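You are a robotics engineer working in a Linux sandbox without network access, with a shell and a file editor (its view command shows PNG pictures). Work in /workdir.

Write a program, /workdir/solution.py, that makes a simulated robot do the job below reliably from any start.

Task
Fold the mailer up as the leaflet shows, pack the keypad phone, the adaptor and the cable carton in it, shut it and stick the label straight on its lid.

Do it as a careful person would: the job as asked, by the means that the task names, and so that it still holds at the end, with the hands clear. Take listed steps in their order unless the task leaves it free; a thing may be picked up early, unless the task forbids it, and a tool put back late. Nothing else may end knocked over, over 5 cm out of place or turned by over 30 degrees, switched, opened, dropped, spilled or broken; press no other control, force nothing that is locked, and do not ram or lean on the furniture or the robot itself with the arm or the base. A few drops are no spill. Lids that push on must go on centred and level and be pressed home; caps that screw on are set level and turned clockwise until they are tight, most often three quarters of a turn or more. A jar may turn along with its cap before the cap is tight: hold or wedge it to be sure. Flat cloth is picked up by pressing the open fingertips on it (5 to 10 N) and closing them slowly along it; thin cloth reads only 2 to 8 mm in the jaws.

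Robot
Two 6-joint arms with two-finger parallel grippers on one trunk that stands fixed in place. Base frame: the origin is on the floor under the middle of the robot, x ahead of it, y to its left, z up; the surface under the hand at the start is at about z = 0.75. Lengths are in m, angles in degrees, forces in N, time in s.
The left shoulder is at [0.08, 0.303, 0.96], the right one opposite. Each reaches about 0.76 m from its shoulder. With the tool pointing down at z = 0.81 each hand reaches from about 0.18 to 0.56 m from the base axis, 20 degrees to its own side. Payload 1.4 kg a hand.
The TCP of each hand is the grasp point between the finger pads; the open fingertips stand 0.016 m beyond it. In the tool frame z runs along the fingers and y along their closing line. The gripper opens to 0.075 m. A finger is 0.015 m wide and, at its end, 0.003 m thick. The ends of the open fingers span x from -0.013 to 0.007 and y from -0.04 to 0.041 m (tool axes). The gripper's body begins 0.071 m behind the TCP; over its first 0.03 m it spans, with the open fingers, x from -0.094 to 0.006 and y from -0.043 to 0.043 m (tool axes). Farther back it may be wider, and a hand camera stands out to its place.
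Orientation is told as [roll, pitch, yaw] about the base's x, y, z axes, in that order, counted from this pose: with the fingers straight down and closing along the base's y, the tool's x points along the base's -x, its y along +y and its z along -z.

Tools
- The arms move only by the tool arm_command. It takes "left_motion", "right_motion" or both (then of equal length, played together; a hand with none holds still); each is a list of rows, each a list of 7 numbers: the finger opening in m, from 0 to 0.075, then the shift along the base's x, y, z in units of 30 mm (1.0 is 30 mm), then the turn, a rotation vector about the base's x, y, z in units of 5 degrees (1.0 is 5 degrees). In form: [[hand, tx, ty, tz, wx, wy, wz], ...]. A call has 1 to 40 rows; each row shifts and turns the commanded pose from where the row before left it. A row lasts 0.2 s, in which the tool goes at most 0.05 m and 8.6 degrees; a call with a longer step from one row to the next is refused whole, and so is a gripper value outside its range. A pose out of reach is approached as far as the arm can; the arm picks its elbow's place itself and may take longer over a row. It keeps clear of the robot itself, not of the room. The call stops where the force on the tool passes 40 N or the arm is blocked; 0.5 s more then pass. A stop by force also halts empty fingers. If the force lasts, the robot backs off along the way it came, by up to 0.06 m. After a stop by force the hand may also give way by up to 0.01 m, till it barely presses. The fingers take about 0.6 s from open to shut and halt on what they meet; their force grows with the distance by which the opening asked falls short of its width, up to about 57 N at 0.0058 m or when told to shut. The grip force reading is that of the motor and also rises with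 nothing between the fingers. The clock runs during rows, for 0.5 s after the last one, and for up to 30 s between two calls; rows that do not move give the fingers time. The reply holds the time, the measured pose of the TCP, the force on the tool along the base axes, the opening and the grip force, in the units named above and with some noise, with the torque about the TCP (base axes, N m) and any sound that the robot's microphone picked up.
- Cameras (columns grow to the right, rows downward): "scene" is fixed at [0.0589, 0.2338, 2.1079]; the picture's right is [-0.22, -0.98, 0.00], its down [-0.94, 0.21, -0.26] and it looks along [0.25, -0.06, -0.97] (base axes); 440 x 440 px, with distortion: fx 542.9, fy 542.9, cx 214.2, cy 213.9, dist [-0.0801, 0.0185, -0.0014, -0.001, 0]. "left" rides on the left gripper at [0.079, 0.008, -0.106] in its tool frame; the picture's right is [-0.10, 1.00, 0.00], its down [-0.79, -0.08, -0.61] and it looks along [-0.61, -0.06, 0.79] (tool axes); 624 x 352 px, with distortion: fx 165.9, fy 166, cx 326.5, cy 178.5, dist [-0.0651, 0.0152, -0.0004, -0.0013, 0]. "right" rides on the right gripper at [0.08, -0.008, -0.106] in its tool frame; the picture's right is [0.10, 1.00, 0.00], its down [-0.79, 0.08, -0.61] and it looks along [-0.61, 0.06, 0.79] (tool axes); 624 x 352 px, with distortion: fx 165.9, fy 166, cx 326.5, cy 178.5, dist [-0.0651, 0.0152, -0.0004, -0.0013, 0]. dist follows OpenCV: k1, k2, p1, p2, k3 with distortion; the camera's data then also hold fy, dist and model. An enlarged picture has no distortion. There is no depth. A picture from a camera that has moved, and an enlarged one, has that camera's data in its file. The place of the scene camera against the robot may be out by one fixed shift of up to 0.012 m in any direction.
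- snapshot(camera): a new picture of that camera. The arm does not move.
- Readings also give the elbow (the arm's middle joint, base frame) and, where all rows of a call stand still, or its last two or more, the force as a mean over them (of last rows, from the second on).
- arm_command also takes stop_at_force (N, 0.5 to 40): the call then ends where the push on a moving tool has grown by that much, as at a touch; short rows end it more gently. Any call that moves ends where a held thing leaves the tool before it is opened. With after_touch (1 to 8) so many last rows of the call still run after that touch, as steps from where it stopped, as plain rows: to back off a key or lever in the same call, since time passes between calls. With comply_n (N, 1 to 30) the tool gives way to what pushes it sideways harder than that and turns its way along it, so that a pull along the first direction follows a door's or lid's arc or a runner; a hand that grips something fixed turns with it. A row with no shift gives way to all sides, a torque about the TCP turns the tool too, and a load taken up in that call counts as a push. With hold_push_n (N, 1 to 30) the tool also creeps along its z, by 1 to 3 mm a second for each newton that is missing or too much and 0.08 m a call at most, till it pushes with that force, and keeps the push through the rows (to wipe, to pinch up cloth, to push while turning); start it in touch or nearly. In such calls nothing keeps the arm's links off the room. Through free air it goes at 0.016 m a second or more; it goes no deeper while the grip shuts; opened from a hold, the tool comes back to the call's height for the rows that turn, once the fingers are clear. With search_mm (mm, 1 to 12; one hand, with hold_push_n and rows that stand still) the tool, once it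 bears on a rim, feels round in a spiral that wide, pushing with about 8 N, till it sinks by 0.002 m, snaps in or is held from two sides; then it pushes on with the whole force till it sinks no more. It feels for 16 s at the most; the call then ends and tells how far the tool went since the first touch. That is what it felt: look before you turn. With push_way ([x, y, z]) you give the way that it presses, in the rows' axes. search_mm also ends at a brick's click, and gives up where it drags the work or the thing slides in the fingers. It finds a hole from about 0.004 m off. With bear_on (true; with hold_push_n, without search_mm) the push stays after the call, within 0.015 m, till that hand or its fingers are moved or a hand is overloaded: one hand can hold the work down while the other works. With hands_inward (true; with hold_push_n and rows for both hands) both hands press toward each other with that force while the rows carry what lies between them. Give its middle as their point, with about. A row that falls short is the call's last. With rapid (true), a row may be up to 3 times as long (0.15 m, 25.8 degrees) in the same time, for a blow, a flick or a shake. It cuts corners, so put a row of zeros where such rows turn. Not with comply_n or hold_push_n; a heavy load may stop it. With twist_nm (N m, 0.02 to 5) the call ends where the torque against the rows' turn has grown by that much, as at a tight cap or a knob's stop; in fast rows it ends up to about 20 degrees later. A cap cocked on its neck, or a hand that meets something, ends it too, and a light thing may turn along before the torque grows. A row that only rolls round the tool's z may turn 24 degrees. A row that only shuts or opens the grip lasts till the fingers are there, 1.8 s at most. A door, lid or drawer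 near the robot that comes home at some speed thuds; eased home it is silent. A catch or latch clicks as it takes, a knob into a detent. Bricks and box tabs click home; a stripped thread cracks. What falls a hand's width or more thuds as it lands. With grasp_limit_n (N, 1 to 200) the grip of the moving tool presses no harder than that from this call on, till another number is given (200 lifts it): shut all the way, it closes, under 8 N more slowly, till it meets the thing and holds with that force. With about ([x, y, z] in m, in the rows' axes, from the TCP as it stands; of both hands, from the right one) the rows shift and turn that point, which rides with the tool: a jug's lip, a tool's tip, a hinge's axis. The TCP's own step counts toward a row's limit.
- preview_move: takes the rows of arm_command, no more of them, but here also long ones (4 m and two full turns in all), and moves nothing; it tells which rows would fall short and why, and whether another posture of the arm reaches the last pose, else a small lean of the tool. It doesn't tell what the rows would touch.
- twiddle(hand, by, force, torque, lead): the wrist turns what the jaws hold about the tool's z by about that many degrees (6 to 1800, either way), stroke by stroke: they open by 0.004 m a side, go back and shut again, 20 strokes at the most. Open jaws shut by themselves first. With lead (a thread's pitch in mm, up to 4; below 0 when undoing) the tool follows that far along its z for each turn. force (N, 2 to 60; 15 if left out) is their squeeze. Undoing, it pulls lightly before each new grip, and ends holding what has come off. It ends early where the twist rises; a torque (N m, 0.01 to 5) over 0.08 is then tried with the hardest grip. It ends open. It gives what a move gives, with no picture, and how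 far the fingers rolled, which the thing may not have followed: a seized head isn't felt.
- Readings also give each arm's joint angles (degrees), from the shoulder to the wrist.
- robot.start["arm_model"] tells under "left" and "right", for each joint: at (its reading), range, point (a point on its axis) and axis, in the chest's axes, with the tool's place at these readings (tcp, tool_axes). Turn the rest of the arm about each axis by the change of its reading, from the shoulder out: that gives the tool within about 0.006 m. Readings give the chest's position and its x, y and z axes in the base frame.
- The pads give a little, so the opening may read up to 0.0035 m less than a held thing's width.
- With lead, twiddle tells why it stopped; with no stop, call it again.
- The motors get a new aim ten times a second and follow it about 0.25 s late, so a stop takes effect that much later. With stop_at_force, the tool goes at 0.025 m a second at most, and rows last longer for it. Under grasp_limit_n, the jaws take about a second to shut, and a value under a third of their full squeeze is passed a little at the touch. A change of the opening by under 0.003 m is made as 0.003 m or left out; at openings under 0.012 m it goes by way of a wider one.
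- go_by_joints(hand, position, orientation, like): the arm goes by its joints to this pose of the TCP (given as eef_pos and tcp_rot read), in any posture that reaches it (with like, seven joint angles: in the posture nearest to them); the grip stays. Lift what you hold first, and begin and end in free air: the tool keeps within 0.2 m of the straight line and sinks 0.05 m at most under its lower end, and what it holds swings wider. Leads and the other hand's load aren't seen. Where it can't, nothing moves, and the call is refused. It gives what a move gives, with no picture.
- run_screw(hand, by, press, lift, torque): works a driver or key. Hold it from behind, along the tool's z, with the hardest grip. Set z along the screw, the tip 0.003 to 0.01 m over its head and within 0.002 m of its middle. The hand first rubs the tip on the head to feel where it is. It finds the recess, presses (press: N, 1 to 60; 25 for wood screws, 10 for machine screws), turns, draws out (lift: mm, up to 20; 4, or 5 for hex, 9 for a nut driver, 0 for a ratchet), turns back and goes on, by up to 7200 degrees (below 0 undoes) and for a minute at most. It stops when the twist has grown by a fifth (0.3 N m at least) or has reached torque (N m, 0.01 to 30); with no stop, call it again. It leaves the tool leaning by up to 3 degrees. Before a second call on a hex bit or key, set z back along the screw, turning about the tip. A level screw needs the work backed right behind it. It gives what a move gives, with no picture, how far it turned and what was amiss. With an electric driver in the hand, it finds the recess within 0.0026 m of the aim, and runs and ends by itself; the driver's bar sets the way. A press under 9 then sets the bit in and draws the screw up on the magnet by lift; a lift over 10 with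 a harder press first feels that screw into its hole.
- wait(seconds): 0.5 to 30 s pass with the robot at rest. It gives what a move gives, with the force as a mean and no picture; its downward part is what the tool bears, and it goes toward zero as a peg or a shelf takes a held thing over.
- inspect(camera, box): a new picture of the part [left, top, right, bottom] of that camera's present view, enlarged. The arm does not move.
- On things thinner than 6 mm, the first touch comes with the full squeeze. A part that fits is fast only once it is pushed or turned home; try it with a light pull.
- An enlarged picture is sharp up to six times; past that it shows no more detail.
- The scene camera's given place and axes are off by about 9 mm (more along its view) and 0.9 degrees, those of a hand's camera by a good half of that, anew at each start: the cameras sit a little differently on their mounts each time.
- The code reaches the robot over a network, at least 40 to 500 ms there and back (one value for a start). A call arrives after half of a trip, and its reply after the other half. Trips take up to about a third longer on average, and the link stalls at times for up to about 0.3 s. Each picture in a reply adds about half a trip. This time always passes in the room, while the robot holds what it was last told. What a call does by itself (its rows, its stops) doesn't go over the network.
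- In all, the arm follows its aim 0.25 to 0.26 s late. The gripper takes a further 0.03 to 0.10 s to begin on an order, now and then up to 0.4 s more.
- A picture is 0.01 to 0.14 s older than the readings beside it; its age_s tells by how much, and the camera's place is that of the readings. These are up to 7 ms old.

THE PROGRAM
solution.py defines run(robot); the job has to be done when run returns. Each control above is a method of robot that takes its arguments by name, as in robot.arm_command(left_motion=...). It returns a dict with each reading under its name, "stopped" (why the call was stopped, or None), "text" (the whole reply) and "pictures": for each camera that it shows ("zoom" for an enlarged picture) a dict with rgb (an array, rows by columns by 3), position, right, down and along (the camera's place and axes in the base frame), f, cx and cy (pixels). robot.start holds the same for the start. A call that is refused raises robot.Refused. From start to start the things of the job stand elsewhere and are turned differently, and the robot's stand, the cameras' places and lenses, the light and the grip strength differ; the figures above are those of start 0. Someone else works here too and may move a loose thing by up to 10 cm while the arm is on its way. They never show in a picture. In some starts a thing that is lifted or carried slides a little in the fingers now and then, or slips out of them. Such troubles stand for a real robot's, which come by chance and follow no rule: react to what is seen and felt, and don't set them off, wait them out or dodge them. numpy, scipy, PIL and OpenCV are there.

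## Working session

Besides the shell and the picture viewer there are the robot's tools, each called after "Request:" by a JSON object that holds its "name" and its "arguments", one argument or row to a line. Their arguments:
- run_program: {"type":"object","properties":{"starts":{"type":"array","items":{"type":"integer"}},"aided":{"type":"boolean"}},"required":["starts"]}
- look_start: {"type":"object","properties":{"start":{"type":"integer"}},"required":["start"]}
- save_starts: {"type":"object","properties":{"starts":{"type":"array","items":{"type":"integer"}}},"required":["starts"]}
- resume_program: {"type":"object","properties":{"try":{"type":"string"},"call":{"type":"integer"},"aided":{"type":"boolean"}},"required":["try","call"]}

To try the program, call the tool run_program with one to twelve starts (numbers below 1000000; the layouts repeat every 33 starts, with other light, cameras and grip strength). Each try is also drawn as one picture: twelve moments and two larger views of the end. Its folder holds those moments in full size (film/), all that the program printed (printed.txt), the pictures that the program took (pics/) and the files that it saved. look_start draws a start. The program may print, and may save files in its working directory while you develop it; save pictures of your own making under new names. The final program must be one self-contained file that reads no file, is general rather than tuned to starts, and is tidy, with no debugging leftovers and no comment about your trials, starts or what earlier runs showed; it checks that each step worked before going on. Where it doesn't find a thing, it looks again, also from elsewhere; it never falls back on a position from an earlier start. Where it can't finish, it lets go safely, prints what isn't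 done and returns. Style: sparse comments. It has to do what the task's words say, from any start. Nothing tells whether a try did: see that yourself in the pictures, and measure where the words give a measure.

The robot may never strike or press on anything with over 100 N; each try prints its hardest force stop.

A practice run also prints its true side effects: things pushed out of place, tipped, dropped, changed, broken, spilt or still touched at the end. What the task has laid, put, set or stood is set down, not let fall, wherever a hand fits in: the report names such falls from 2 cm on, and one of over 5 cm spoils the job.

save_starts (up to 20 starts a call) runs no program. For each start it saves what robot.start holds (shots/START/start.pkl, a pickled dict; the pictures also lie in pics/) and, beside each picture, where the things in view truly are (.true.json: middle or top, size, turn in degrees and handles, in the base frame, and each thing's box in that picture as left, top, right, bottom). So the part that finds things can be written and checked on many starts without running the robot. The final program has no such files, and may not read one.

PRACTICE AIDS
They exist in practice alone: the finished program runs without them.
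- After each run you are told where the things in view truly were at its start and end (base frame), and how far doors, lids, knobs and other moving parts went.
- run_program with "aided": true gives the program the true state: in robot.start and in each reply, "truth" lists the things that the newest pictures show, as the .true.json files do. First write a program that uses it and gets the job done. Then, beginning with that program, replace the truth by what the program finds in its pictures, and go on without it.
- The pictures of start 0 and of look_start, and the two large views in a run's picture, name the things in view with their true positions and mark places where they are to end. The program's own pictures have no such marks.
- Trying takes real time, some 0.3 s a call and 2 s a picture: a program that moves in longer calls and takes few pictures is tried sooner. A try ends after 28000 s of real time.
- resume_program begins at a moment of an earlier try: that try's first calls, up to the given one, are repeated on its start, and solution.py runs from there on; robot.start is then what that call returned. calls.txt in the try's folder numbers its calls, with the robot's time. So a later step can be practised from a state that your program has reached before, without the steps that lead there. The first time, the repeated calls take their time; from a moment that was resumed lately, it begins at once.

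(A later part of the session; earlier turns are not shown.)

```bash
cd /workdir; for s in 2 4 6 13 17; do echo "== $s"; grep -A12 "#### FAIL" runs/094_start$s/log.txt | grep "Trouble\|Error" | tail -1; done; awk '/#### place_blank/{f=1} f' runs/094_start17/log.txt | cut -c1-130 | head -60; grep "\.plan\|\.calibrate" runs/094_start17/log.txt
```

```text
== 2
== 4
<run_path>.Trouble: the end walls do not stand
== 6
<run_path>.Trouble: the mailer could not be taken in hand
== 13
<run_path>.Trouble: the right side could not be rolled in
== 17
<run_path>.Trouble: the front wall could not be lifted
#### place_blank call 138 t=211 real 584
138 #### m[7 -11 2] -2 
== ckpt place_blank call 138
139 pry_front+8 L[-78 61 37] F[-2 2 0] w75 m[7 -11 2] -2 
140 follow+5 L[-79 62 5] F[0 0 0] w75 m[7 -11 2] -2 
141 follow+5 L[-81 63 7] F[0 -2 -2] w75 m[7 -11 2] -2 
142 follow+5 L[-79 59 10] F[0 0 -1] w75 m[7 -11 2] -2 
143 pry_front+10 L[-80 56 -2] F[-1 -2 21] w75 m[7 -11 3] -2 t1 fw=-4
144 pry_front+12 L[-80 56 -2] F[-2 -2 24] w73 g6 m[7 -11 3] -2 t1 fw=-4
145 pry_front+12 L[-78 56 -2] F[-1 -2 22] w70 g5 m[6 -11 2] -2 t1 fw=-4
146 pry_front+12 L[-77 56 -2] F[-2 -4 21] w67 g5 m[6 -11 2] -2 t1 fw=-4
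147 pry_front+12 L[-76 56 -2] F[-2 -2 22] w64 g6 m[5 -10 2] -2 t1 fw=-4
148 pry_front+16 L[-71 57 10] F[-2 0 14] w62 m[5 -10 1] -2 
149 pry_front+21 L[-80 63 73] F[1 -1 -1] w75 m[6 -11 2] -2 
   .pry_front False
   .measure 0.51 (0.398 0.063 8) err [  7 -10   2] -2 t0 {'back': 0.0, 'lid': 0.0} [-0.0, 0.0, -0.0]
   track [398.  63.] 7.7 {} True
150 seen m[7 -10 2] -2 
151 pry_front+8 L[-80 63 37] F[1 -1 -1] w75 m[7 -10 2] -2 
152 follow+5 L[-79 62 5] F[0 1 2] w75 m[7 -10 2] -2 
153 follow+5 L[-81 64 7] F[0 1 -1] w75 m[7 -10 2] -2 
154 follow+5 L[-79 59 9] F[-2 1 -1] w75 m[7 -10 2] -2 
155 pry_front+10 L[-80 56 -2] F[-2 -1 22] w75 m[7 -10 3] -2 t1 fw=-4
156 pry_front+12 L[-81 57 -3] F[-2 -2 24] w73 g6 m[6 -10 3] -2 t1 fw=-4
157 pry_front+12 L[-78 56 -2] F[-1 -2 21] w70 g5 m[6 -10 2] -2 t1 fw=-4
158 pry_front+12 L[-76 56 -2] F[-1 -2 22] w66 g5 m[5 -10 2] -2 fw=-4
159 pry_front+12 L[-75 56 -2] F[-2 -2 22] w63 g5 m[5 -10 2] -2 t1 fw=-4
160 pry_front+16 L[-71 58 11] F[-1 0 14] w62 m[5 -10 1] -2 
161 pry_front+21 L[-79 63 73] F[1 -1 0] w75 m[6 -9 2] -2 
   .pry_front False
   .measure 0.52 (0.397 0.064 7) err [  7 -10   2] -1 t0 {'back': -0.6, 'lid': 0.0} [-0.0, 0.0, 0.0]
   track [397.  64.] 7.4 {} True
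162 seen m[7 -10 2] -1 
163 scoop_fro+3 R[-91 -70 76] F[-2 -7 2] w69 m[7 -10 2] -1 
164 hold+2 L[93 72 75] F[-3 0 0] w0 m[7 -10 2] -1 
165 hold+3 L[88 74 0] F[1 0 15] w0 m[7 -10 2] -1 
166 hold+5 L[86 75 -5] F[2 0 26] w0 m[7 -10 2] -1 
167 follow+5 R[-97 -59 32] F[1 0 2] w69 m[7 -10 2] -1 
168 follow+5 R[-99 -59 31] F[0 1 0] w69 m[7 -10 2] -1 
169 scoop_fro+8 R[-99 -60 24] F[-1 -1 2] w69 m[6 -10 2] -1 
170 scoop_fro+8 R[-87 -57 26] F[-1 -2 0] w69 m[6 -10 2] -1 
171 scoop_fro+8 R[-84 -56 24] F[-3 -3 2] w69 m[6 -10 2] -1 fw=-2
172 follow+5 R[-74 -53 47] F[0 1 0] w59 m[7 -11 2] -1 fw=-2
173 follow+5 R[-75 -54 31] F[-1 -1 1] w28 m[7 -11 2] -1 fw=-2
174 scoop_fro+13 R[-75 -53 31] F[0 -1 0] w0 m[7 -11 2] -1 fw=-2
175 release+2 R[-73 -52 31] F[-1 -1 1] w0 m[7 -11 2] -1 fw=-2
176 release+3 R[-73 -52 31] F[-2 -1 0] w26 m[7 -11 2] -1 fw=-2
177 let_go+3 R[-123 -82 121] F[2 0 0] w26 m[7 -11 2] -1 fw=-2
178 let_go+3 L[90 71 86] F[0 0 -1] w0 m[7 -11 2] -1 
   .scoop_front False
   ~park l[1 0 4] r[ 1 -2  2]
   .measure 0.49 (0.397 0.064 7) err [  6 -11   2] -1 t0 {'back': -0.6, 'lid': 0.0, 'front': 0.0} [0.3, 0.1, -1.3]
   track [397.  64.] 7.4 {'front': 0} True
180 seen m[6 -11 2] -1 
181 pry_front+8 L[-78 60 38] F[-2 1 2] w75 m[6 -11 2] -1 
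182 follow+5 L[-79 62 5] F[0 -1 1] w75 m[6 -11 2] -1 
183 follow+5 L[-82 62 7] F[0 -1 -2] w75 m[6 -11 2] -1 
184 follow+5 L[-80 60 10] F[1 1 0] w75 m[6 -11 2] -1 
185 pry_front+10 L[-81 58 -2] F[-1 -2 22] w75 m[6 -11 2] -1 fw=-4
186 pry_front+12 L[-80 58 -3] F[-2 -2 24] w73 g6 m[6 -11 2] -1 t1 fw=-4
   .calibrate [0.2 0.4 0.3 0.5 0.5] (0.537 0.042 -179) [-1  7  1] -1 t0
   .plan 5.3 (0.405 0.060 5) (0.405 0.060 5) (0.405 0.060 5) (0.405 0.060 5) (0.405 0.060 5) (0.405 0.060 5) ['adaptor'] edge 0.323
   .calibrate [0.1 0.3 0.4 0.4 0.6 0.4 1.8 0.4 0.6 0.3 0.2 0.2 0.1 0.3 1.2 0.3 0.9 0.3 1. ] (0.399 0.064 8) [  7 -11   2] -2 t0
```

```bash
cd /workdir; for d in runs/094_* runs/091_*; do echo -n "$(basename $d): "; awk '/pry_front\+10/{if(n++<2){printf "| %s %s ",$3,$NF; on=1} else on=0} on&&/pry_front\+12/{match($0,/w[0-9]+( g[0-9]+)?/); printf "%s, ", substr($0,RSTART,RLENGTH)} on&&/pry_front\+21/{printf "-> %s ", $NF} END{print " n=" n}' $d/log.txt; done; grep -h "\.calibrate" runs/094_*/log.txt | awk 'NF>18' | cut -c1-160
```

```text
094_start10: | L[-80 -0 w73 g10, w72 g17, -> fw=13  n=1
094_start13: | L[-82 0 w73 g6, w71 g13, -> fw=12  n=1
094_start17: | L[-80 fw=-4 w73 g6, w70 g5, w67 g5, w64 g6, -> -2 | L[-80 fw=-4 w73 g6, w70 g5, w66 g5, w63 g5, -> -2  n=8
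094_start2: | L[-80 -1 w73 g8, w73 g21, -> fw=12  n=1
094_start22: | L[-82 0 w73 g7, w71 g17, -> fw=12  n=1
094_start26: | L[-83 0 w73 g6, w71 g12, -> fw=8  n=1
094_start3: | L[-81 0 w73 g7, w73 g21, -> fw=14  n=1
094_start4: | L[-82 -1 w71, w69 g4, w67 g8, w64 g10, -> -1 | L[-82 -1 w74, w72 g16, -> fw=4  n=2
094_start5: | L[-83 0 w73 g5, w71 g12, -> fw=7  n=1
094_start6: | L[-81 -0 w74 g10, w72 g17, -> fw=15  n=1
094_start7: | L[-82 0 w74, w71 g16, -> fw=14  n=1
094_start8: | L[-80 1 w74 g14, -> fw=4 | L[-79 fw=4 w74 g14, -> fw=13  n=2
091_start1: | L[-81 0 w73 g9, w71 g13, -> fw=11  n=1
091_start10: | L[-82 -0 w73 g5, w71 g18, -> fw=12  n=1
091_start13: | L[-81 -1 w74, w72 g21, -> fw=12  n=1
091_start14: | L[-81 -0 w73 g6, w72 g20, -> fw=13  n=1
091_start15: | L[-82 1 w72, w72 g15, -> fw=13  n=1
091_start17: | L[-83 fw=-3 w73 g5, w69 g4, w66 g4, w63 g5, -> -1 | L[-84 -1 w74 g10, w69, w68 g14, -> fw=14  n=2
091_start22: | L[-82 -0 w73 g6, w73 g22, -> fw=13  n=1
091_start3: | L[-81 0 w73 g6, w73 g21, -> fw=16  n=1
091_start4: | L[-82 -2 w74 g10, w73 g20, -> fw=8  n=1
091_start6:  n=
091_start7: | L[-81 0 w74, w72 g22, -> fw=11  n=1
091_start8: | L[-81 1 w74 g12, -> fw=4 | L[-81 fw=4 w72 g4, w72 g16, -> fw=17  n=2
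   .calibrate [0.1 0.1 0.3 0.  0.2 0.4 1.  0.3 0.4 0.1 0.2 0.2 0.4 1.  1.3 0.4 0.6 0.7 0.3] (0.412 -0.015 -2) [ 3 -2  2] -0 t0
   .calibrate [0.1 0.2 0.4 0.1 0.5 1.6 0.5 0.2 0.6 0.2 0.1 0.2 0.7 1.5 1.1 0.2 0.7 0.1 0.2] (0.364 0.042 2) [1 0 2] 0 t0
   .calibrate [0.1 0.3 0.4 0.4 0.6 0.4 1.8 0.4 0.6 0.3 0.2 0.2 0.1 0.3 1.2 0.3 0.9 0.3 1. ] (0.399 0.064 8) [  7 -11   2] -2 t0
   .calibrate [0.  0.3 0.9 0.8 0.9 4.6 0.6 0.4 1.1 0.3 0.2 0.4 0.7 0.3 1.3 0.  0.4 0.5 0.4] (0.386 -0.011 14) [ 3 -5  2] -1 t0
   .calibrate [0.2 0.1 0.1 0.2 0.4 0.2 1.  0.4 0.2 0.3 0.  0.2 0.7 1.5 1.9 0.4 0.5 0.3 0.9] (0.374 0.001 -2) [10 -3  1] 0 t0
   .calibrate [0.3 0.2 0.4 0.2 0.4 0.4 0.8 0.2 0.5 0.4 0.3 0.4 0.4 2.  1.1 0.2 0.8 0.1 0.4] (0.366 0.047 1) [3 1 2] 0 t0
   .calibrate [0.2 0.2 0.3 0.1 0.7 0.8 1.1 0.2 0.3 0.2 0.1 0.1 0.5 0.9 1.5 0.3 0.5 1.  0.8] (0.387 0.016 -0) [3 4 2] 0 t0
   .calibrate [0.2 0.2 0.6 0.4 0.6 1.1 0.8 0.3 0.4 0.1 0.2 0.2 0.3 0.6 1.7 0.2 0.8 0.2 0.1] (0.360 0.033 21) [ 3 -9  2] -1 t0
   .calibrate [0.  0.1 0.6 0.1 0.4 0.8 0.9 0.3 0.6 0.5 0.8 0.4 0.4 1.3 1.4 0.1 0.6 0.1 0.5] (0.363 0.069 3) [12  1  2] 0 t0
   .calibrate [0.3 0.1 0.3 0.2 0.3 1.3 0.7 0.4 0.5 0.1 0.2 0.2 0.2 1.1 1.  0.5 0.7 1.  0.6] (0.367 0.021 4) [ 2 -2  2] -0 t0
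   .calibrate [0.  0.2 0.3 0.1 0.7 1.2 0.4 0.3 0.6 0.3 0.5 0.4 1.2 1.1 1.4 0.2 1.4 0.1 0.1] (0.387 0.091 9) [11  4  2] 0 t0
   .calibrate [0.3 0.  0.2 0.4 0.1 0.8 0.9 0.1 0.6 0.1 0.2 0.2 0.3 0.8 1.7 0.3 0.6 0.2] (0.415 0.020 -2) [-2 -2  2] 1 t0
```

```bash
cd /workdir; grep "\.plan" runs/094_start6/log.txt; awk '/#### fold_ends/{f=1} f' runs/094_start6/log.txt | cut -c1-170 | head -48
```

```text
   .plan 1.7 (0.380 0.020 0) (0.395 0.020 0) (0.395 0.020 0) (0.395 0.020 0) (0.395 0.020 0) (0.390 0.060 5) [] edge 0.273
#### fold_ends call 219 t=450 real 1109
219 #### m[2 -2 2] -0 
== ckpt fold_ends call 219
  [220] >> right hand out of reach, approached as far as the arm can: row 8 (row 8: the arm would meet the robot's body; short by 0.005 m and 2.0 degrees)
220 take_fron+9 R[-130 -328 164] F[1 -1 1] w75 m[2 -2 2] -0 rbe=-4
  [221] >> right hand out of reach, approached as far as the arm can: row 2 (row 2: the arm would meet the robot's body; short by 0.02 m and 6.0 degrees)
221 follow+5 R[-130 -326 164] F[0 0 1] w75 m[2 -2 2] -0 rbe=-4
  [222] >> right hand out of reach, approached as far as the arm can: row 1 (row 1: the arm would meet the robot's body; short by 0.008 m and 3.0 degrees)
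222 take_fron+11 R[-130 -326 164] F[0 -1 1] w75 m[2 -2 2] -0 rbe=-4
  [223] >> right hand out of reach, approached as far as the arm can: row 1 (row 1: the arm would meet the robot's body; short by 0.005 m and 2.0 degrees)
223 take_fron+12 R[-129 -325 163] F[1 -1 1] w75 m[2 -2 2] -0 rbe=-4
   ~park r[ 0 -3  3]
   .measure 0.27 (0.369 0.020 3) err [ 3 -3  2] -0 t0 {'back': 79.2, 'lid': 0.0, 'front': -2.2} [83.6, 1.6, 50.2]
   track [369.  20.] 3.2 {'back': 79, 'front': -2} True
225 seen m[3 -3 2] -0 
  [226] >> right hand out of reach, approached as far as the arm can: row 8 (row 8: the arm would meet the robot's body; short by 0.019 m and 6.0 degrees)
226 take_fron+9 R[-133 -343 165] F[1 0 1] w75 m[3 -3 2] -0 rbe=-4
  [227] >> right hand out of reach, approached as far as the arm can: row 1 (row 1: the arm would meet the robot's body; short by 0.015 m and 4.0 degrees)
227 follow+5 R[-133 -343 165] F[0 -1 2] w75 m[3 -3 2] -0 rbe=-4
  [228] >> right hand out of reach, approached as far as the arm can: row 1 (row 1: the arm would meet the robot's body; short by 0.006 m and 2.0 degrees)
228 take_fron+11 R[-132 -343 165] F[0 -1 1] w75 m[3 -3 2] -0 rbe=-4
  [229] >> right hand out of reach, approached as far as the arm can: row 1 (row 1: the arm would meet the robot's body; short by 0.004 m and 1.0 degrees)
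229 take_fron+12 R[-133 -343 165] F[1 -1 0] w75 m[3 -3 2] -0 rbe=-4
   ~park r[ 0 -2  2]
   .measure 0.26 (0.370 0.020 3) err [ 2 -3  2] 0 t0 {'back': 79.8, 'lid': 0.0, 'front': -2.2} [83.6, 1.6, 50.2]
   track [370.  20.] 2.9 {'back': 80, 'front': -2} True
231 seen m[2 -3 2] 0 
  [232] >> right hand out of reach, approached as far as the arm can: row 8 (row 8: the arm would meet the robot's body; short by 0.022 m and 7.0 degrees)
232 take_fron+9 R[-134 -346 165] F[1 0 1] w75 m[2 -3 2] 0 rbe=-4
  [233] >> right hand out of reach, approached as far as the arm can: row 1 (row 1: the arm would meet the robot's body; short by 0.016 m and 5.0 degrees)
233 follow+5 R[-133 -345 165] F[0 -1 0] w75 m[2 -3 2] 0 rbe=-4
  [234] >> right hand out of reach, approached as far as the arm can: row 1 (row 1: the arm would meet the robot's body; short by 0.007 m and 2.0 degrees)
234 take_fron+11 R[-134 -345 165] F[0 -1 0] w75 m[2 -3 2] 0 rbe=-4
  [235] >> right hand out of reach, approached as far as the arm can: row 1 (row 1: the arm would meet the robot's body; short by 0.007 m and 1.0 degrees)
235 take_fron+12 R[-134 -345 165] F[0 -1 1] w75 m[2 -3 2] 0 rbe=-4
   ~park r[ 0 -1  3]
   .measure 0.27 (0.369 0.020 3) err [ 2 -3  2] 0 t0 {'back': 79.4, 'lid': 0.0, 'front': -2.2} [83.6, 1.6, 50.2]
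   track [369.  20.] 2.9 {'back': 79, 'front': -2} True
237 seen m[2 -3 2] 0 
  [238] >> right hand out of reach, approached as far as the arm can: row 8 (row 8: the arm would meet the robot's body; short by 0.019 m and 6.0 degrees)
238 take_fron+9 R[-131 -344 165] F[0 0 1] w75 m[2 -3 2] 0 rbe=-4
  [239] >> right hand out of reach, approached as far as the arm can: row 1 (row 1: the arm would meet the robot's body; short by 0.015 m and 4.0 degrees)
239 follow+5 R[-131 -344 165] F[1 -1 1] w75 m[2 -3 2] 0 rbe=-4
  [240] >> right hand out of reach, approached as far as the arm can: row 1 (row 1: the arm would meet the robot's body; short by 0.005 m and 2.0 degrees)
240 take_fron+11 R[-131 -343 164] F[0 0 0] w75 m[2 -3 2] 0 rbe=-4
  [241] >> right hand out of reach, approached as far as the arm can: row 2 (row 2: the arm would meet the robot's body; short by 0.01 m and 2.0 degrees)
241 take_fron+12 R[-130 -340 165] F[0 -1 0] w71 m[2 -3 2] 0 rbe=-4
   ~park r[0 0 4]
```

```bash
cd /workdir; grep "\.plan" runs/094_start13/log.txt; awk '/#### fold_left_side/{f=1} f' runs/094_start13/log.txt | sed -e 's/ lbe=90//; s/ lfe=90//; s/ low=90//; s/ liw=9[0-9]//; s/ lwt=8[0-9]//' | cut -c1-170 | head -62
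```

```text
   .plan 5.6 (0.370 0.050 0) (0.385 0.030 0) (0.385 0.030 0) (0.395 0.160 0) (0.400 0.060 5) (0.400 0.060 5) [] edge 0.223
#### fold_left_side call 262 t=457 real 1437
262 #### m[3 -1 1] 0 fw=88 rbe=90 rfe=90
== ckpt fold_left_side call 262
263 release+2 R[8 -92 11] F[-2 -1 -2] w2 g53 m[3 -1 2] 0 fw=88 rbe=90 rfe=90
264 release+3 R[9 -92 11] F[0 -1 -2] w26 m[3 -1 2] 0 fw=88 rbe=83 rfe=90
265 let_go+3 R[-39 -91 109] F[2 1 -1] w26 m[3 -1 1] 0 bw=88 fw=88 llwg=3 rfe=90
   ~park r[0 0 0]
267 carry+5 L[13 221 19] F[2 0 -2] w8 g53 m[13 126 12] -2 bw=88 fw=88 llwg=3 rfe=90
268 follow+5 L[12 221 17] F[0 0 0] w8 g53 m[13 126 11] -2 bw=88 fw=88 llwg=3 rfe=90
269 follow+5 L[12 222 15] F[-2 0 1] w8 g53 m[12 126 9] -2 bw=88 fw=88 llwg=3 rfe=90
270 follow+5 L[19 222 19] F[-1 0 -2] w8 g53 m[20 126 13] -2 t1 bw=88 fw=88 llwg=3 rfe=90
271 follow+5 L[18 222 19] F[-1 0 0] w8 g53 m[19 127 13] -2 t1 bw=88 fw=88 llwg=3 rfe=90
272 carry+8 L[5 221 6] F[-5 0 16] w8 g53 m[8 128 2] -2 t1 bw=88 fw=88 llwg=3 rfe=90
   .measure 0.30 (0.391 0.161 -0) err [ 1 -2  2] -1 t0 {'back': 88.7, 'lid': 0.0} [88.4, 0.9, 87.5]
   track [391. 161.] -0.4 {} True
273 seen m[1 -2 2] -1 bw=88 fw=88 llwg=3 rfe=90
   .carry True
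274 raise_sid+6 R[-1 -250 102] F[-2 -1 1] w0 m[2 -2 2] -1 bw=88 fw=88 llwg=3
275 raise_sid+7 L[4 93 14] F[1 0 0] w8 g53 m[7 -3 23] -1 t9 bw=88 fw=88 llwg=3
276 raise_sid+8 R[ 2 -204 44] F[-3 -1 1] w0 m[8 0 23] 0 t9 bw=88 fw=88 riw=2 row=4 rwt=2
277 raise_sid+9 L[-2 89 6] F[-2 1 17] w8 g53 m[4 -5 4] 0 t2 bw=88 fw=88 riw=8 row=17 rwt=9
278 follow+5 R[ 1 -184 68] F[-1 -1 0] w0 m[5 -4 4] 0 t1 fw=88 rfe=90 riw=10 row=29 rwt=11
279 follow+5 R[ 0 -160 90] F[0 -1 -1] w0 m[5 -4 4] 0 t2 rfe=90 riw=7 row=49 rwt=8
280 follow+5 R[-1 -132 105] F[0 -1 -2] w0 m[5 -4 4] 0 t1 rfe=90 riw=6 row=67 rwt=7
281 follow+5 R[1 -99 112] F[-2 -3 0] w0 m[5 -4 4] 0 t1 rfe=90 riw=5 row=86 rwt=6
   .raise_side True
282 follow+5 R[0 -85 111] F[-3 -5 0] w0 m[5 -4 4] 0 t1 rfe=90 riw=9 row=90 rwt=11
283 follow+5 R[1 -77 102] F[-2 -4 1] w20 m[5 -4 4] 0 t1 rfe=90 riw=14 row=90 rwt=34
284 follow+5 R[2 -71 90] F[-1 -4 1] w44 m[5 -4 3] 0 t1 rfe=90 riw=12 row=90 rwt=57
285 follow+5 R[1 -69 78] F[-2 -4 0] w58 m[5 -4 3] 0 t1 rbe=90 rfe=90 riw=11 row=90 rwt=72
286 follow+5 R[2 -70 68] F[0 -1 5] w58 m[5 -4 1] 0 rbe=90 rfe=90 riw=11 row=90 rwt=79
287 follow+5 R[3 -72 67] F[-4 2 14] w58 m[5 -4 1] 0 rbe=90 rfe=90 riw=11 row=90 rwt=80
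288 follow+5 R[3 -72 66] F[-6 1 19] w58 m[5 -4 1] 0 rbe=90 rfe=90 riw=10 row=90 rwt=80
289 follow+5 R[3 -83 63] F[-5 1 20] w58 m[5 -4 1] 0 rbe=88 rfe=88 riw=11 row=80 rwt=93
290 follow+5 R[2 -83 62] F[-5 0 20] w58 m[5 -4 1] 0 rbe=88 rfe=88 riw=11 row=80 rwt=93
291 roll_side+6 R[0 -89 54] F[-8 2 30] w56 m[5 -4 1] 0 rbe=88 rfe=88 riw=14 row=79 rwt=91
  [292] STOP stopped in row 3 (right hand): the force on the tool passed its limit at 40 N (the readings are from after the stop); the commanded pose is now the measured 
293 recover+7 L[-1 92 5] F[-2 0 17] w8 g53 m[6 -3 1] 0 rbe=89 rfe=90 riw=8 row=84 rwt=87
293 roll_side+12 R[7 -96 71] F[-1 0 2] w4 m[6 -3 1] 0 rbe=89 rfe=90 riw=8 row=84 rwt=87
   .roll_side False
   ~park r[ 5 -1  6]
   .measure 0.06 (0.394 0.210 -1) err [  4 -52   2] 1 t0 {'back': 88.7, 'lid': 0.0} [88.5, 0.8, 87.6]
   .measure 0.08 (0.426 0.257 -7) err [ -17 -102    2] 7 t0 {'back': 92.7, 'lid': 0.0} [88.5, 0.8, 87.6]
   track [391. 161.] -0.4 {} False
296 seen m[6 -3 2] 0 bw=88 fw=88 llwg=2 rfe=90
   .carry True
297 raise_sid+6 R[-3 -247 98] F[-3 -1 1] w0 m[6 -3 2] 0 bw=88 fw=88 llwg=2 riw=6 rwt=52
298 raise_sid+7 L[3 95 12] F[1 -1 0] w8 g53 m[6 -1 20] 0 t9 bw=88 fw=88 llwg=2 rwt=52
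299 raise_sid+8 R[-2 -199 40] F[-1 0 3] w0 m[5 -1 20] 0 t9 bw=88 fw=88 llwg=2 row=50 rwt=52
300 raise_sid+9 L[-4 93 5] F[-3 3 14] w8 g53 m[3 0 2] 0 bw=88 fw=88 riw=6 row=50 rwt=52
301 follow+5 R[-2 -180 67] F[-1 0 -2] w0 m[3 0 1] 0 fw=88 rfe=90 riw=6 row=50 rwt=52
302 follow+5 R[ 0 -158 90] F[0 0 -2] w0 m[3 0 1] 0 fw=88 riw=6 row=50 rwt=52
303 follow+5 R[ 1 -133 104] F[-1 -1 -2] w0 m[3 0 1] 0 rfe=90 riw=6 row=50 rwt=52
304 follow+5 R[ 0 -106 109] F[-2 -4 0] w0 m[3 0 1] 0 rfe=90 riw=6 row=58 rwt=54
305 follow+5 R[-1 -103 111] F[-1 -2 0] w0 m[3 0 1] 0 rfe=90 riw=6 row=59 rwt=54
   .raise_side True
306 follow+5 R[-1 -84 109] F[-2 -3 0] w0 m[3 0 1] 0 rfe=90 riw=6 row=68 rwt=56
307 follow+5 R[0 -75 102] F[-1 -3 0] w20 m[3 -1 1] 0 rfe=90 riw=7 row=74 rwt=64
308 follow+5 R[0 -73 90] F[-2 -3 0] w45 m[3 -1 1] 0 rfe=90 riw=9 row=75 rwt=75
309 follow+5 R[1 -80 76] F[-1 -3 0] w58 m[3 -1 1] 0 rbe=86 rfe=90 riw=8 row=57 rwt=76
310 follow+5 R[1 -79 63] F[-2 -3 5] w58 m[3 -1 1] 0 rbe=85 rfe=90 riw=12 row=52 rwt=101
311 follow+5 R[2 -81 62] F[-3 0 14] w58 m[3 -1 1] 0 rbe=85 rfe=90 riw=8 row=52 rwt=104
```

```bash
cd /workdir; wc -l src/*.py dev.py; cat src/a_core.py
```

```text
   386 src/a_core.py
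   327 src/b_see.py
   125 src/c_eyes.py
   146 src/c_map.py
   199 src/c_room.py
   162 src/d_job.py
   339 src/e_fold.py
    78 src/f_shut.py
   240 src/g_pack.py
   106 src/h_label.py
   237 src/z_run.py
   239 dev.py
  2584 total
"""Folds a roll-end mailer, packs three things in it, shuts it and labels it.

Lengths are in metres and angles in degrees. The mailer's frame has its origin on the bench under
the middle of the floor panel, u towards the lid, v to the left and z up.
"""
import copy
import functools
import itertools
import re

import cv2
import numpy as np
from scipy.ndimage import distance_transform_edt
from scipy.optimize import least_squares
from scipy.sparse import csr_matrix
from scipy.sparse.csgraph import dijkstra
from scipy.spatial import cKDTree
from scipy.spatial.transform import Rotation

BENCH = 0.75
HANDS = ("left", "right")
SIDE = {"left": 1, "right": -1}
OTHER = {"left": "right", "right": "left"}
DOWN = np.diag([-1.0, 1.0, -1.0])
OPEN = 0.075
TIP = 0.016


class Trouble(Exception):
    """A step could not be finished."""


def vec(*a):
    return np.array(a, float)


UP = vec(0, 0, 1)


def unit(a):
    return a / np.linalg.norm(a)


def cross(a, b):
    return vec(a[1] * b[2] - a[2] * b[1], a[2] * b[0] - a[0] * b[2], a[0] * b[1] - a[1] * b[0])


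def expm(w):
    return cv2.Rodrigues(np.asarray(w, float))[0]


def logm(R):
    return Rotation.from_matrix(R).as_rotvec()


def rx(a):
    return expm((np.radians(a), 0, 0))


def ry(a):
    return expm((0, np.radians(a), 0))


def rz(a):
    return expm((0, 0, np.radians(a)))


def sin(a):
    return np.sin(np.radians(a))


def cos(a):
    return np.cos(np.radians(a))


def wrap(a, period=360):
    return (a + period / 2) % period - period / 2


def ramp(a, low, high):
    return np.clip((a - low) / (high - low), 0, 1).astype(np.float32)


class Pose:
    """A place and orientation of the TCP, the finger opening, and the force and moment that the hand exerts."""

    def __init__(self, p, R, w, load=(0,) * 6):
        self.p, self.R, self.w, self.load = p, R, w, vec(*load)

    def point(self, x=0.0, y=0.0, z=TIP):
        return self.p + self.R @ vec(x, y, z)

    def shifted(self, d):
        return Pose(self.p + d, self.R, self.w, self.load)

    def opened(self, w):
        return Pose(self.p, self.R, w, self.load)

    def eased(self, share=0.0):
        return Pose(self.p, self.R, self.w, share * self.load)

    def pushing(self, force, point=(0, 0, TIP)):
        return Pose(self.p, self.R, self.w, self.load + np.r_[force, cross(self.R @ vec(*point), force)])

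    def towards(self, other, s):
        turn = expm(s * logm(other.R @ self.R.T))
        return Pose(self.p + s * (other.p - self.p), turn @ self.R, self.w + s * (other.w - self.w),
                    self.load + s * (other.load - self.load))


class Frame:
    """A place and heading on the bench."""

    def __init__(self, x, y, yaw):
        self.o, self.yaw, self.R = vec(x, y, BENCH), yaw, rz(yaw)

    @property
    def place(self):
        return vec(*self.o[:2], self.yaw)

    def near(self, other, distance, turn):
        return np.linalg.norm(self.o - other.o) < distance and abs(wrap(self.yaw - other.yaw)) < turn

    def out(self, p):
        return np.asarray(p, float) @ self.R.T + self.o

    def into(self, p):
        return (np.asarray(p, float) - self.o) @ self.R

    def pose(self, p, turn, w, point=(0, 0, TIP), push=(0, 0, 0)):
        """The pose, turned so from pointing down, that puts this point of the tool at p."""
        R = self.R @ turn @ DOWN
        return Pose(self.out(p) - R @ vec(*point), R, w).pushing(self.R @ push, point)

    def swung(self, pose, pivot, turn):
        pivot, turn = self.out(pivot), self.R @ turn @ self.R.T
        return Pose(pivot + turn @ (pose.p - pivot), turn @ pose.R, pose.w, pose.load)


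class Arm:
    """Kinematics of one arm, and a linear model of how far it truly lies from its readings."""

    JOINTS = [0, 1, 3, 4, 5, 6]
    # joint zeros, sag, shift and tilt of the mount, link lengths, then the camera's shift and turn
    MEAN = vec(*[0] * 6, 0.0005, 0.002, 0.007, 0.008, *[0] * 13)
    SPREAD = vec(*[0.012] * 3, *[0.04] * 3, 0.001, 0.002, 0.005, 0.01, *[0.004] * 3, 0.004, 0.004,
                 0.002, 0.002, *[0.004] * 3, *[0.006] * 3)
    STIFFNESS = vec(68, 68, 68, 11, 11, 10)
    FRICTION = np.radians([0.17, 0.72, 0.52, 0.42, 0.33, 0.33])
    DROOP = np.radians([0, 0, -0.28, 0.12, 0, 0])
    REVERSAL = np.radians([0.1, 0.15, 0.15, 0.3, 0.3, 0.3])
    # the corners of the hand, and the edge of the robot's deck (x, z) that the arm keeps them from
    HULL = np.array([(0.094, 0, -0.124)] + [(x, s * y, z) for s in (1, -1) for x, y, z in (
        (0.004, 0.055, -0.06), (-0.098, 0.052, -0.06), (0.002, 0.042, -0.022), (-0.05, 0.012, -0.142), (-0.025, 0.015, -0.195))])
    DECK = vec(0.154, 0.864)

    def __init__(self, name, start):
        model = start["arm_model"][name]
        chest = vec(*start["chest position"])
        self.name = name
        self.zero = np.radians(model["at"])[self.JOINTS]
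        self.limits = np.radians(model["range"])[self.JOINTS] + (0.04, -0.04)
        self.limits[2, 0] = 0.6
        self.points = np.array(model["point"])[self.JOINTS] + chest
        self.axes = np.array([unit(vec(*model["axis"][j])) for j in self.JOINTS])
        self.tcp = vec(*model["tcp"]) + chest
        self.tool = Rotation.from_matrix(np.array(model["tool_axes"]).T).as_matrix()
        self.errors = self.MEAN.copy()
        self.read(start)
        self.restart(self.reading.w)

    def restart(self, w):
        """Takes the measured pose for the commanded one, as the robot does after a stop."""
        self.command, self.aim = self.reading.opened(w), self.actual.opened(w)
        self.wanted, self.heading, self.bias = self.q, np.zeros(6), np.zeros(3)

    def read(self, reply):
        n = self.name
        R = Rotation.from_euler("xyz", reply[n + "_tcp_rot"], degrees=True).as_matrix() @ DOWN
        self.reading = Pose(vec(*reply[n + "_eef_pos"]), R, float(np.clip(reply[n + "_width"], 0, OPEN)))
        self.q = np.radians(reply[n + "_joint angles"])[self.JOINTS]
        self.force = vec(*reply[n + "_contact_force"])

    def forward(self, q):
        R, t, axes, points = np.eye(3), np.zeros(3), [], []
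        for axis, point, angle in zip(self.axes, self.points, q - self.zero):
            axes.append(R @ axis)
            points.append(R @ point + t)
            turn = expm(axis * angle)
            t = t + R @ (point - turn @ point)
            R = R @ turn
        p, axes, points = R @ self.tcp + t, np.array(axes), np.array(points)
        return p, R @ self.tool, np.vstack([np.cross(axes, p - points).T, axes.T]), points

    def inverse(self, pose, q, weight=0.2):
        """Joint angles for a pose, and how far they miss it; out of reach, the place goes before the turn."""
        low, high = self.limits.T
        for _ in range(30):
            p, R, J, _ = self.forward(q)
            e = np.r_[pose.p - p, weight * logm(pose.R @ R.T)]
            if np.linalg.norm(e) < 2e-4:
                break
            J[3:] *= weight
            for _ in range(2):
                step = J.T @ np.linalg.solve(J @ J.T + 1e-5 * np.eye(6), e)
                J[:, (q <= low) & (step < 0) | (q >= high) & (step > 0)] = 0
            q = np.clip(q + step / max(1.0, abs(step).max() / 0.4), low, high)
            if abs(step).max() < 1e-3:
                break
        miss = np.linalg.norm(e)
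        return (self.inverse(pose, q, 0.03)[0] if miss > 0.002 and weight > 0.1 else q), miss

    def error_terms(self, q):
        """The TCP's shift and turn for one unit of each of the arm's own errors."""
        p, R, J, pts = self.forward(q)
        masses = [(pts[1:3].mean(0), 1.2, 1), (pts[2:4].mean(0), 1.0, 2), (pts[3], 0.8, 3),
                  (p + R @ vec(-0.04, 0, -0.1), 0.7, 5)]
        load = [sum(cross(c - pts[j], (0, 0, -9.8 * m)) @ J[3:, j] for c, m, last in masses if last >= j)
                for j in range(1, 5)]
        shifts = [np.r_[d, 0, 0, 0] for d in np.eye(3)]
        tilts = [np.r_[cross(a, p - pts[0]), a] for a in np.eye(3)[:2]]
        links = [np.r_[unit(pts[j + 1] - pts[j]), 0, 0, 0] for j in (1, 2)]
        return np.column_stack([J, J[:, 1:5] * load, *shifts, *tilts, *links])

    def corrected(self, pose, q, sign=1):
        e = sign * self.error_terms(q) @ self.errors[:-6]
        return Pose(pose.p + e[:3], expm(e[3:]) @ pose.R, pose.w)

    @property
    def actual(self):
        return self.corrected(self.reading, self.q)

    def links(self, q):
        """Points along the middle of the forearm and the wrist."""
        _, _, J, pts = self.forward(q)
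        ends = ((pts[2], pts[3]), (pts[3], pts[4]), (pts[3] - 0.02 * J[3:, 3], pts[3] + 0.02 * J[3:, 3]), (pts[4], pts[4] + 0.04 * J[3:, 4]))
        return np.concatenate([np.linspace(a, b, 12) for a, b in ends])

    def deck_gap(self, pose):
        corners = (self.HULL @ pose.R.T + pose.p)[:, ::2]
        return np.linalg.norm(np.maximum(corners - self.DECK, 0), axis=1).min() - 0.017

    def reaches(self, *poses, gap=0.008):
        q = self.q
        for pose in poses:
            q, miss = self.inverse(pose, q)
            if miss > 0.002 or self.deck_gap(self.corrected(pose, q, -1)) < gap:
                return False
        return True

    @property
    def lag(self):
        return self.aim.point() - self.actual.point()

    def lean_in(self, most, axes=(1, 1, 1)):
        """Adds the push that makes up for the lag, up to so many newtons in the soft directions."""
        _, R, J, _ = self.forward(self.q)
        J = J[:3] + np.cross(J[3:].T, TIP * R[:, 2]).T
        give, ways = np.linalg.eigh(J / self.STIFFNESS @ J.T)
        most = np.maximum(most, 0.004 / give)
        self.bias = ways @ np.clip(self.bias @ ways + 0.75 * (self.lag * axes @ ways) / give, -most, most)

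    def rows(self, way):
        """Command rows that lead the soft joints by their friction and by the push that is wanted."""
        q, rows = self.q, []
        for k, pose in enumerate(way):
            q, _ = self.inverse(pose, q)
            q, _ = self.inverse(self.corrected(pose, q, -1), q)
            wanted = q + self.forward(q)[2].T @ pose.pushing(self.bias).load / self.STIFFNESS
            self.heading = np.clip(self.heading + (wanted - self.wanted) / self.REVERSAL, -1, 1)
            self.wanted = wanted
            p, R = self.forward(wanted + self.FRICTION * self.heading + self.DROOP)[:2]
            while True:
                shift, turn = p - self.command.p, logm(R @ self.command.R.T)
                s = 1 / max(1.0, np.linalg.norm(shift) / 0.049, np.linalg.norm(turn) / np.radians(8.5))
                w = float(np.clip(pose.w, 0, OPEN))
                rows.append([w, *(s * shift / 0.03).tolist(), *(s * np.degrees(turn) / 5).tolist()])
                self.command = Pose(self.command.p + s * shift, expm(s * turn) @ self.command.R, w)
                if s == 1 or k < len(way) - 1:
                    break
        self.aim = way[-1]
        return rows

    def take_back(self, rows, short, aim):
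        """Of these rows only the first was played, and it fell short by so much."""
        steps = np.array(rows)[:, 1:] * np.repeat((0.03, np.radians(5)), 3)
        steps[0] *= min(1, short / max(np.linalg.norm(steps[0, :3]), 1e-6))
        for step in steps[::-1]:
            self.command = Pose(self.command.p - step[:3], expm(-step[3:]) @ self.command.R, aim.w)
        self.aim = aim

    def rejoin(self):
        """In free air, corrects the record of the commanded pose by how far the arm lies from its aim."""
        actual = self.actual
        self.command = Pose(self.command.p + actual.p - self.aim.p, actual.R @ self.aim.R.T @ self.command.R, self.command.w)


class Rig:
    """Moves the two arms along paths that are given in true coordinates."""

    def __init__(self, robot):
        self.robot = robot
        self.arm = {h: Arm(h, robot.start) for h in HANDS}
        self.reply = robot.start
        self.clicks = 0

    def call(self, **arguments):
        self.reply = self.robot.arm_command(**arguments)
        for arm in self.arm.values():
            arm.read(self.reply)
        self.clicks += self.reply["text"].count("click")
        return self.reply["stopped"]

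    def previews(self, hand, poses):
        """Whether the robot itself finds these poses in reach, one after the other."""
        arm, rows = self.arm[hand], []
        q, last = arm.q, arm.command
        for pose in poses:
            q, _ = arm.inverse(pose, q)
            pose = arm.corrected(pose, q, -1)
            rows.append([float(pose.w), *((pose.p - last.p) / 0.03).tolist(), *(np.degrees(logm(pose.R @ last.R.T)) / 5).tolist()])
            last = pose
        return "fall short" not in self.robot.preview_move(**{hand + "_motion": rows})["text"]

    def move(self, step=0.02, turn=6.0, rest=0, options=None, resumes=2, **paths):
        """Goes through the poses given for each hand; says whether it got to the end."""
        paths = {h: list(p) if isinstance(p, (list, tuple)) else [p] for h, p in paths.items()}
        ways = {h: [self.arm[h].aim] for h in paths}
        for k in range(max(map(len, paths.values()))):
            legs = {h: (ways[h][-1], p[min(k, len(p) - 1)]) for h, p in paths.items()}
            n = int(np.ceil(max(max(np.linalg.norm(b.p - a.p) / step, abs(b.w - a.w) / max(step, 0.006),
                                    np.degrees(np.linalg.norm(logm(b.R @ a.R.T))) / turn,
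                                    np.linalg.norm(b.load - a.load) / 6, 1)
                                for a, b in legs.values()) - 1e-6))
            for h, (a, b) in legs.items():
                ways[h] += [a.towards(b, (i + 1) / n) for i in range(n)]
        rows = {h: self.arm[h].rows(way[1:] + way[-1:] * rest) for h, way in ways.items()}
        length = max(map(len, rows.values()))
        rows = {h: r + [[r[-1][0], 0, 0, 0, 0, 0, 0]] * (length - len(r)) for h, r in rows.items()}
        for i in range(0, length, 40):
            stopped = self.call(**{h + "_motion": r[i:i + 40] for h, r in rows.items()}, **options or {})
            if stopped:
                told = re.search(r"row (\d+) \((left|right) hand", stopped)
                row, culprit = (i + int(told[1]), told[2]) if told else (i + 1, None)
                remaining = {h: way[min(row, len(way) - 1):] for h, way in ways.items()}
                self.recover(remaining, culprit, resumes)
                harmless = "left the tool" in stopped or told and culprit not in ways
                return bool(harmless and resumes) and self.move(step, turn, 0, options, resumes - 1, **remaining)
            short = re.search(r"(left|right) hand out of reach.*?row (\d+).*?(?:short by ([\d.]+) m|$)", self.reply["text"], re.M)
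            if short:
                row = i + int(short[2])
                for h, way in ways.items():
                    missed = h == short[1]
                    self.arm[h].take_back(rows[h][row - 1:], missed * float(short[3] or 0), way[min(row, len(way) - 1) - missed])
                return False
        return True

    def recover(self, remaining, culprit, again):
        """A stop takes the push off both hands: one that was holding the work takes it up again."""
        holds = {h: (arm.aim.eased(0.8 if h == culprit else 1), arm.bias) for h, arm in self.arm.items() if h not in remaining}
        for h, arm in self.arm.items():
            arm.restart(remaining[h][0].w if h in remaining else arm.aim.w)
        for h, (aim, bias) in holds.items() if again else ():
            self.arm[h].bias = bias
            self.move(0.01, resumes=0, **{h: [aim.eased(), aim]})

    def follow(self, hand, poses, step=0.01, most=4.0, within=0.002, gate=1.0):
        """Goes through the poses, making up for light loads as they show; says whether it got there."""
        arm = self.arm[hand]
        for pose in poses:
            for _ in range(4):
                if not self.move(step, **{hand: pose}):
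                    return False
                lag = np.linalg.norm(arm.lag)
                if pose is poses[-1] and lag < within:
                    return True
                arm.lean_in(most)
                if pose is not poses[-1] and lag < gate:
                    break
        return lag < 3 * within

    def relax(self, hand):
        self.arm[hand].bias = np.zeros(3)

    def nudge(self, hand, shift, step=0.01):
        return self.move(step, **{hand: self.arm[hand].aim.shifted(vec(*shift))})
```

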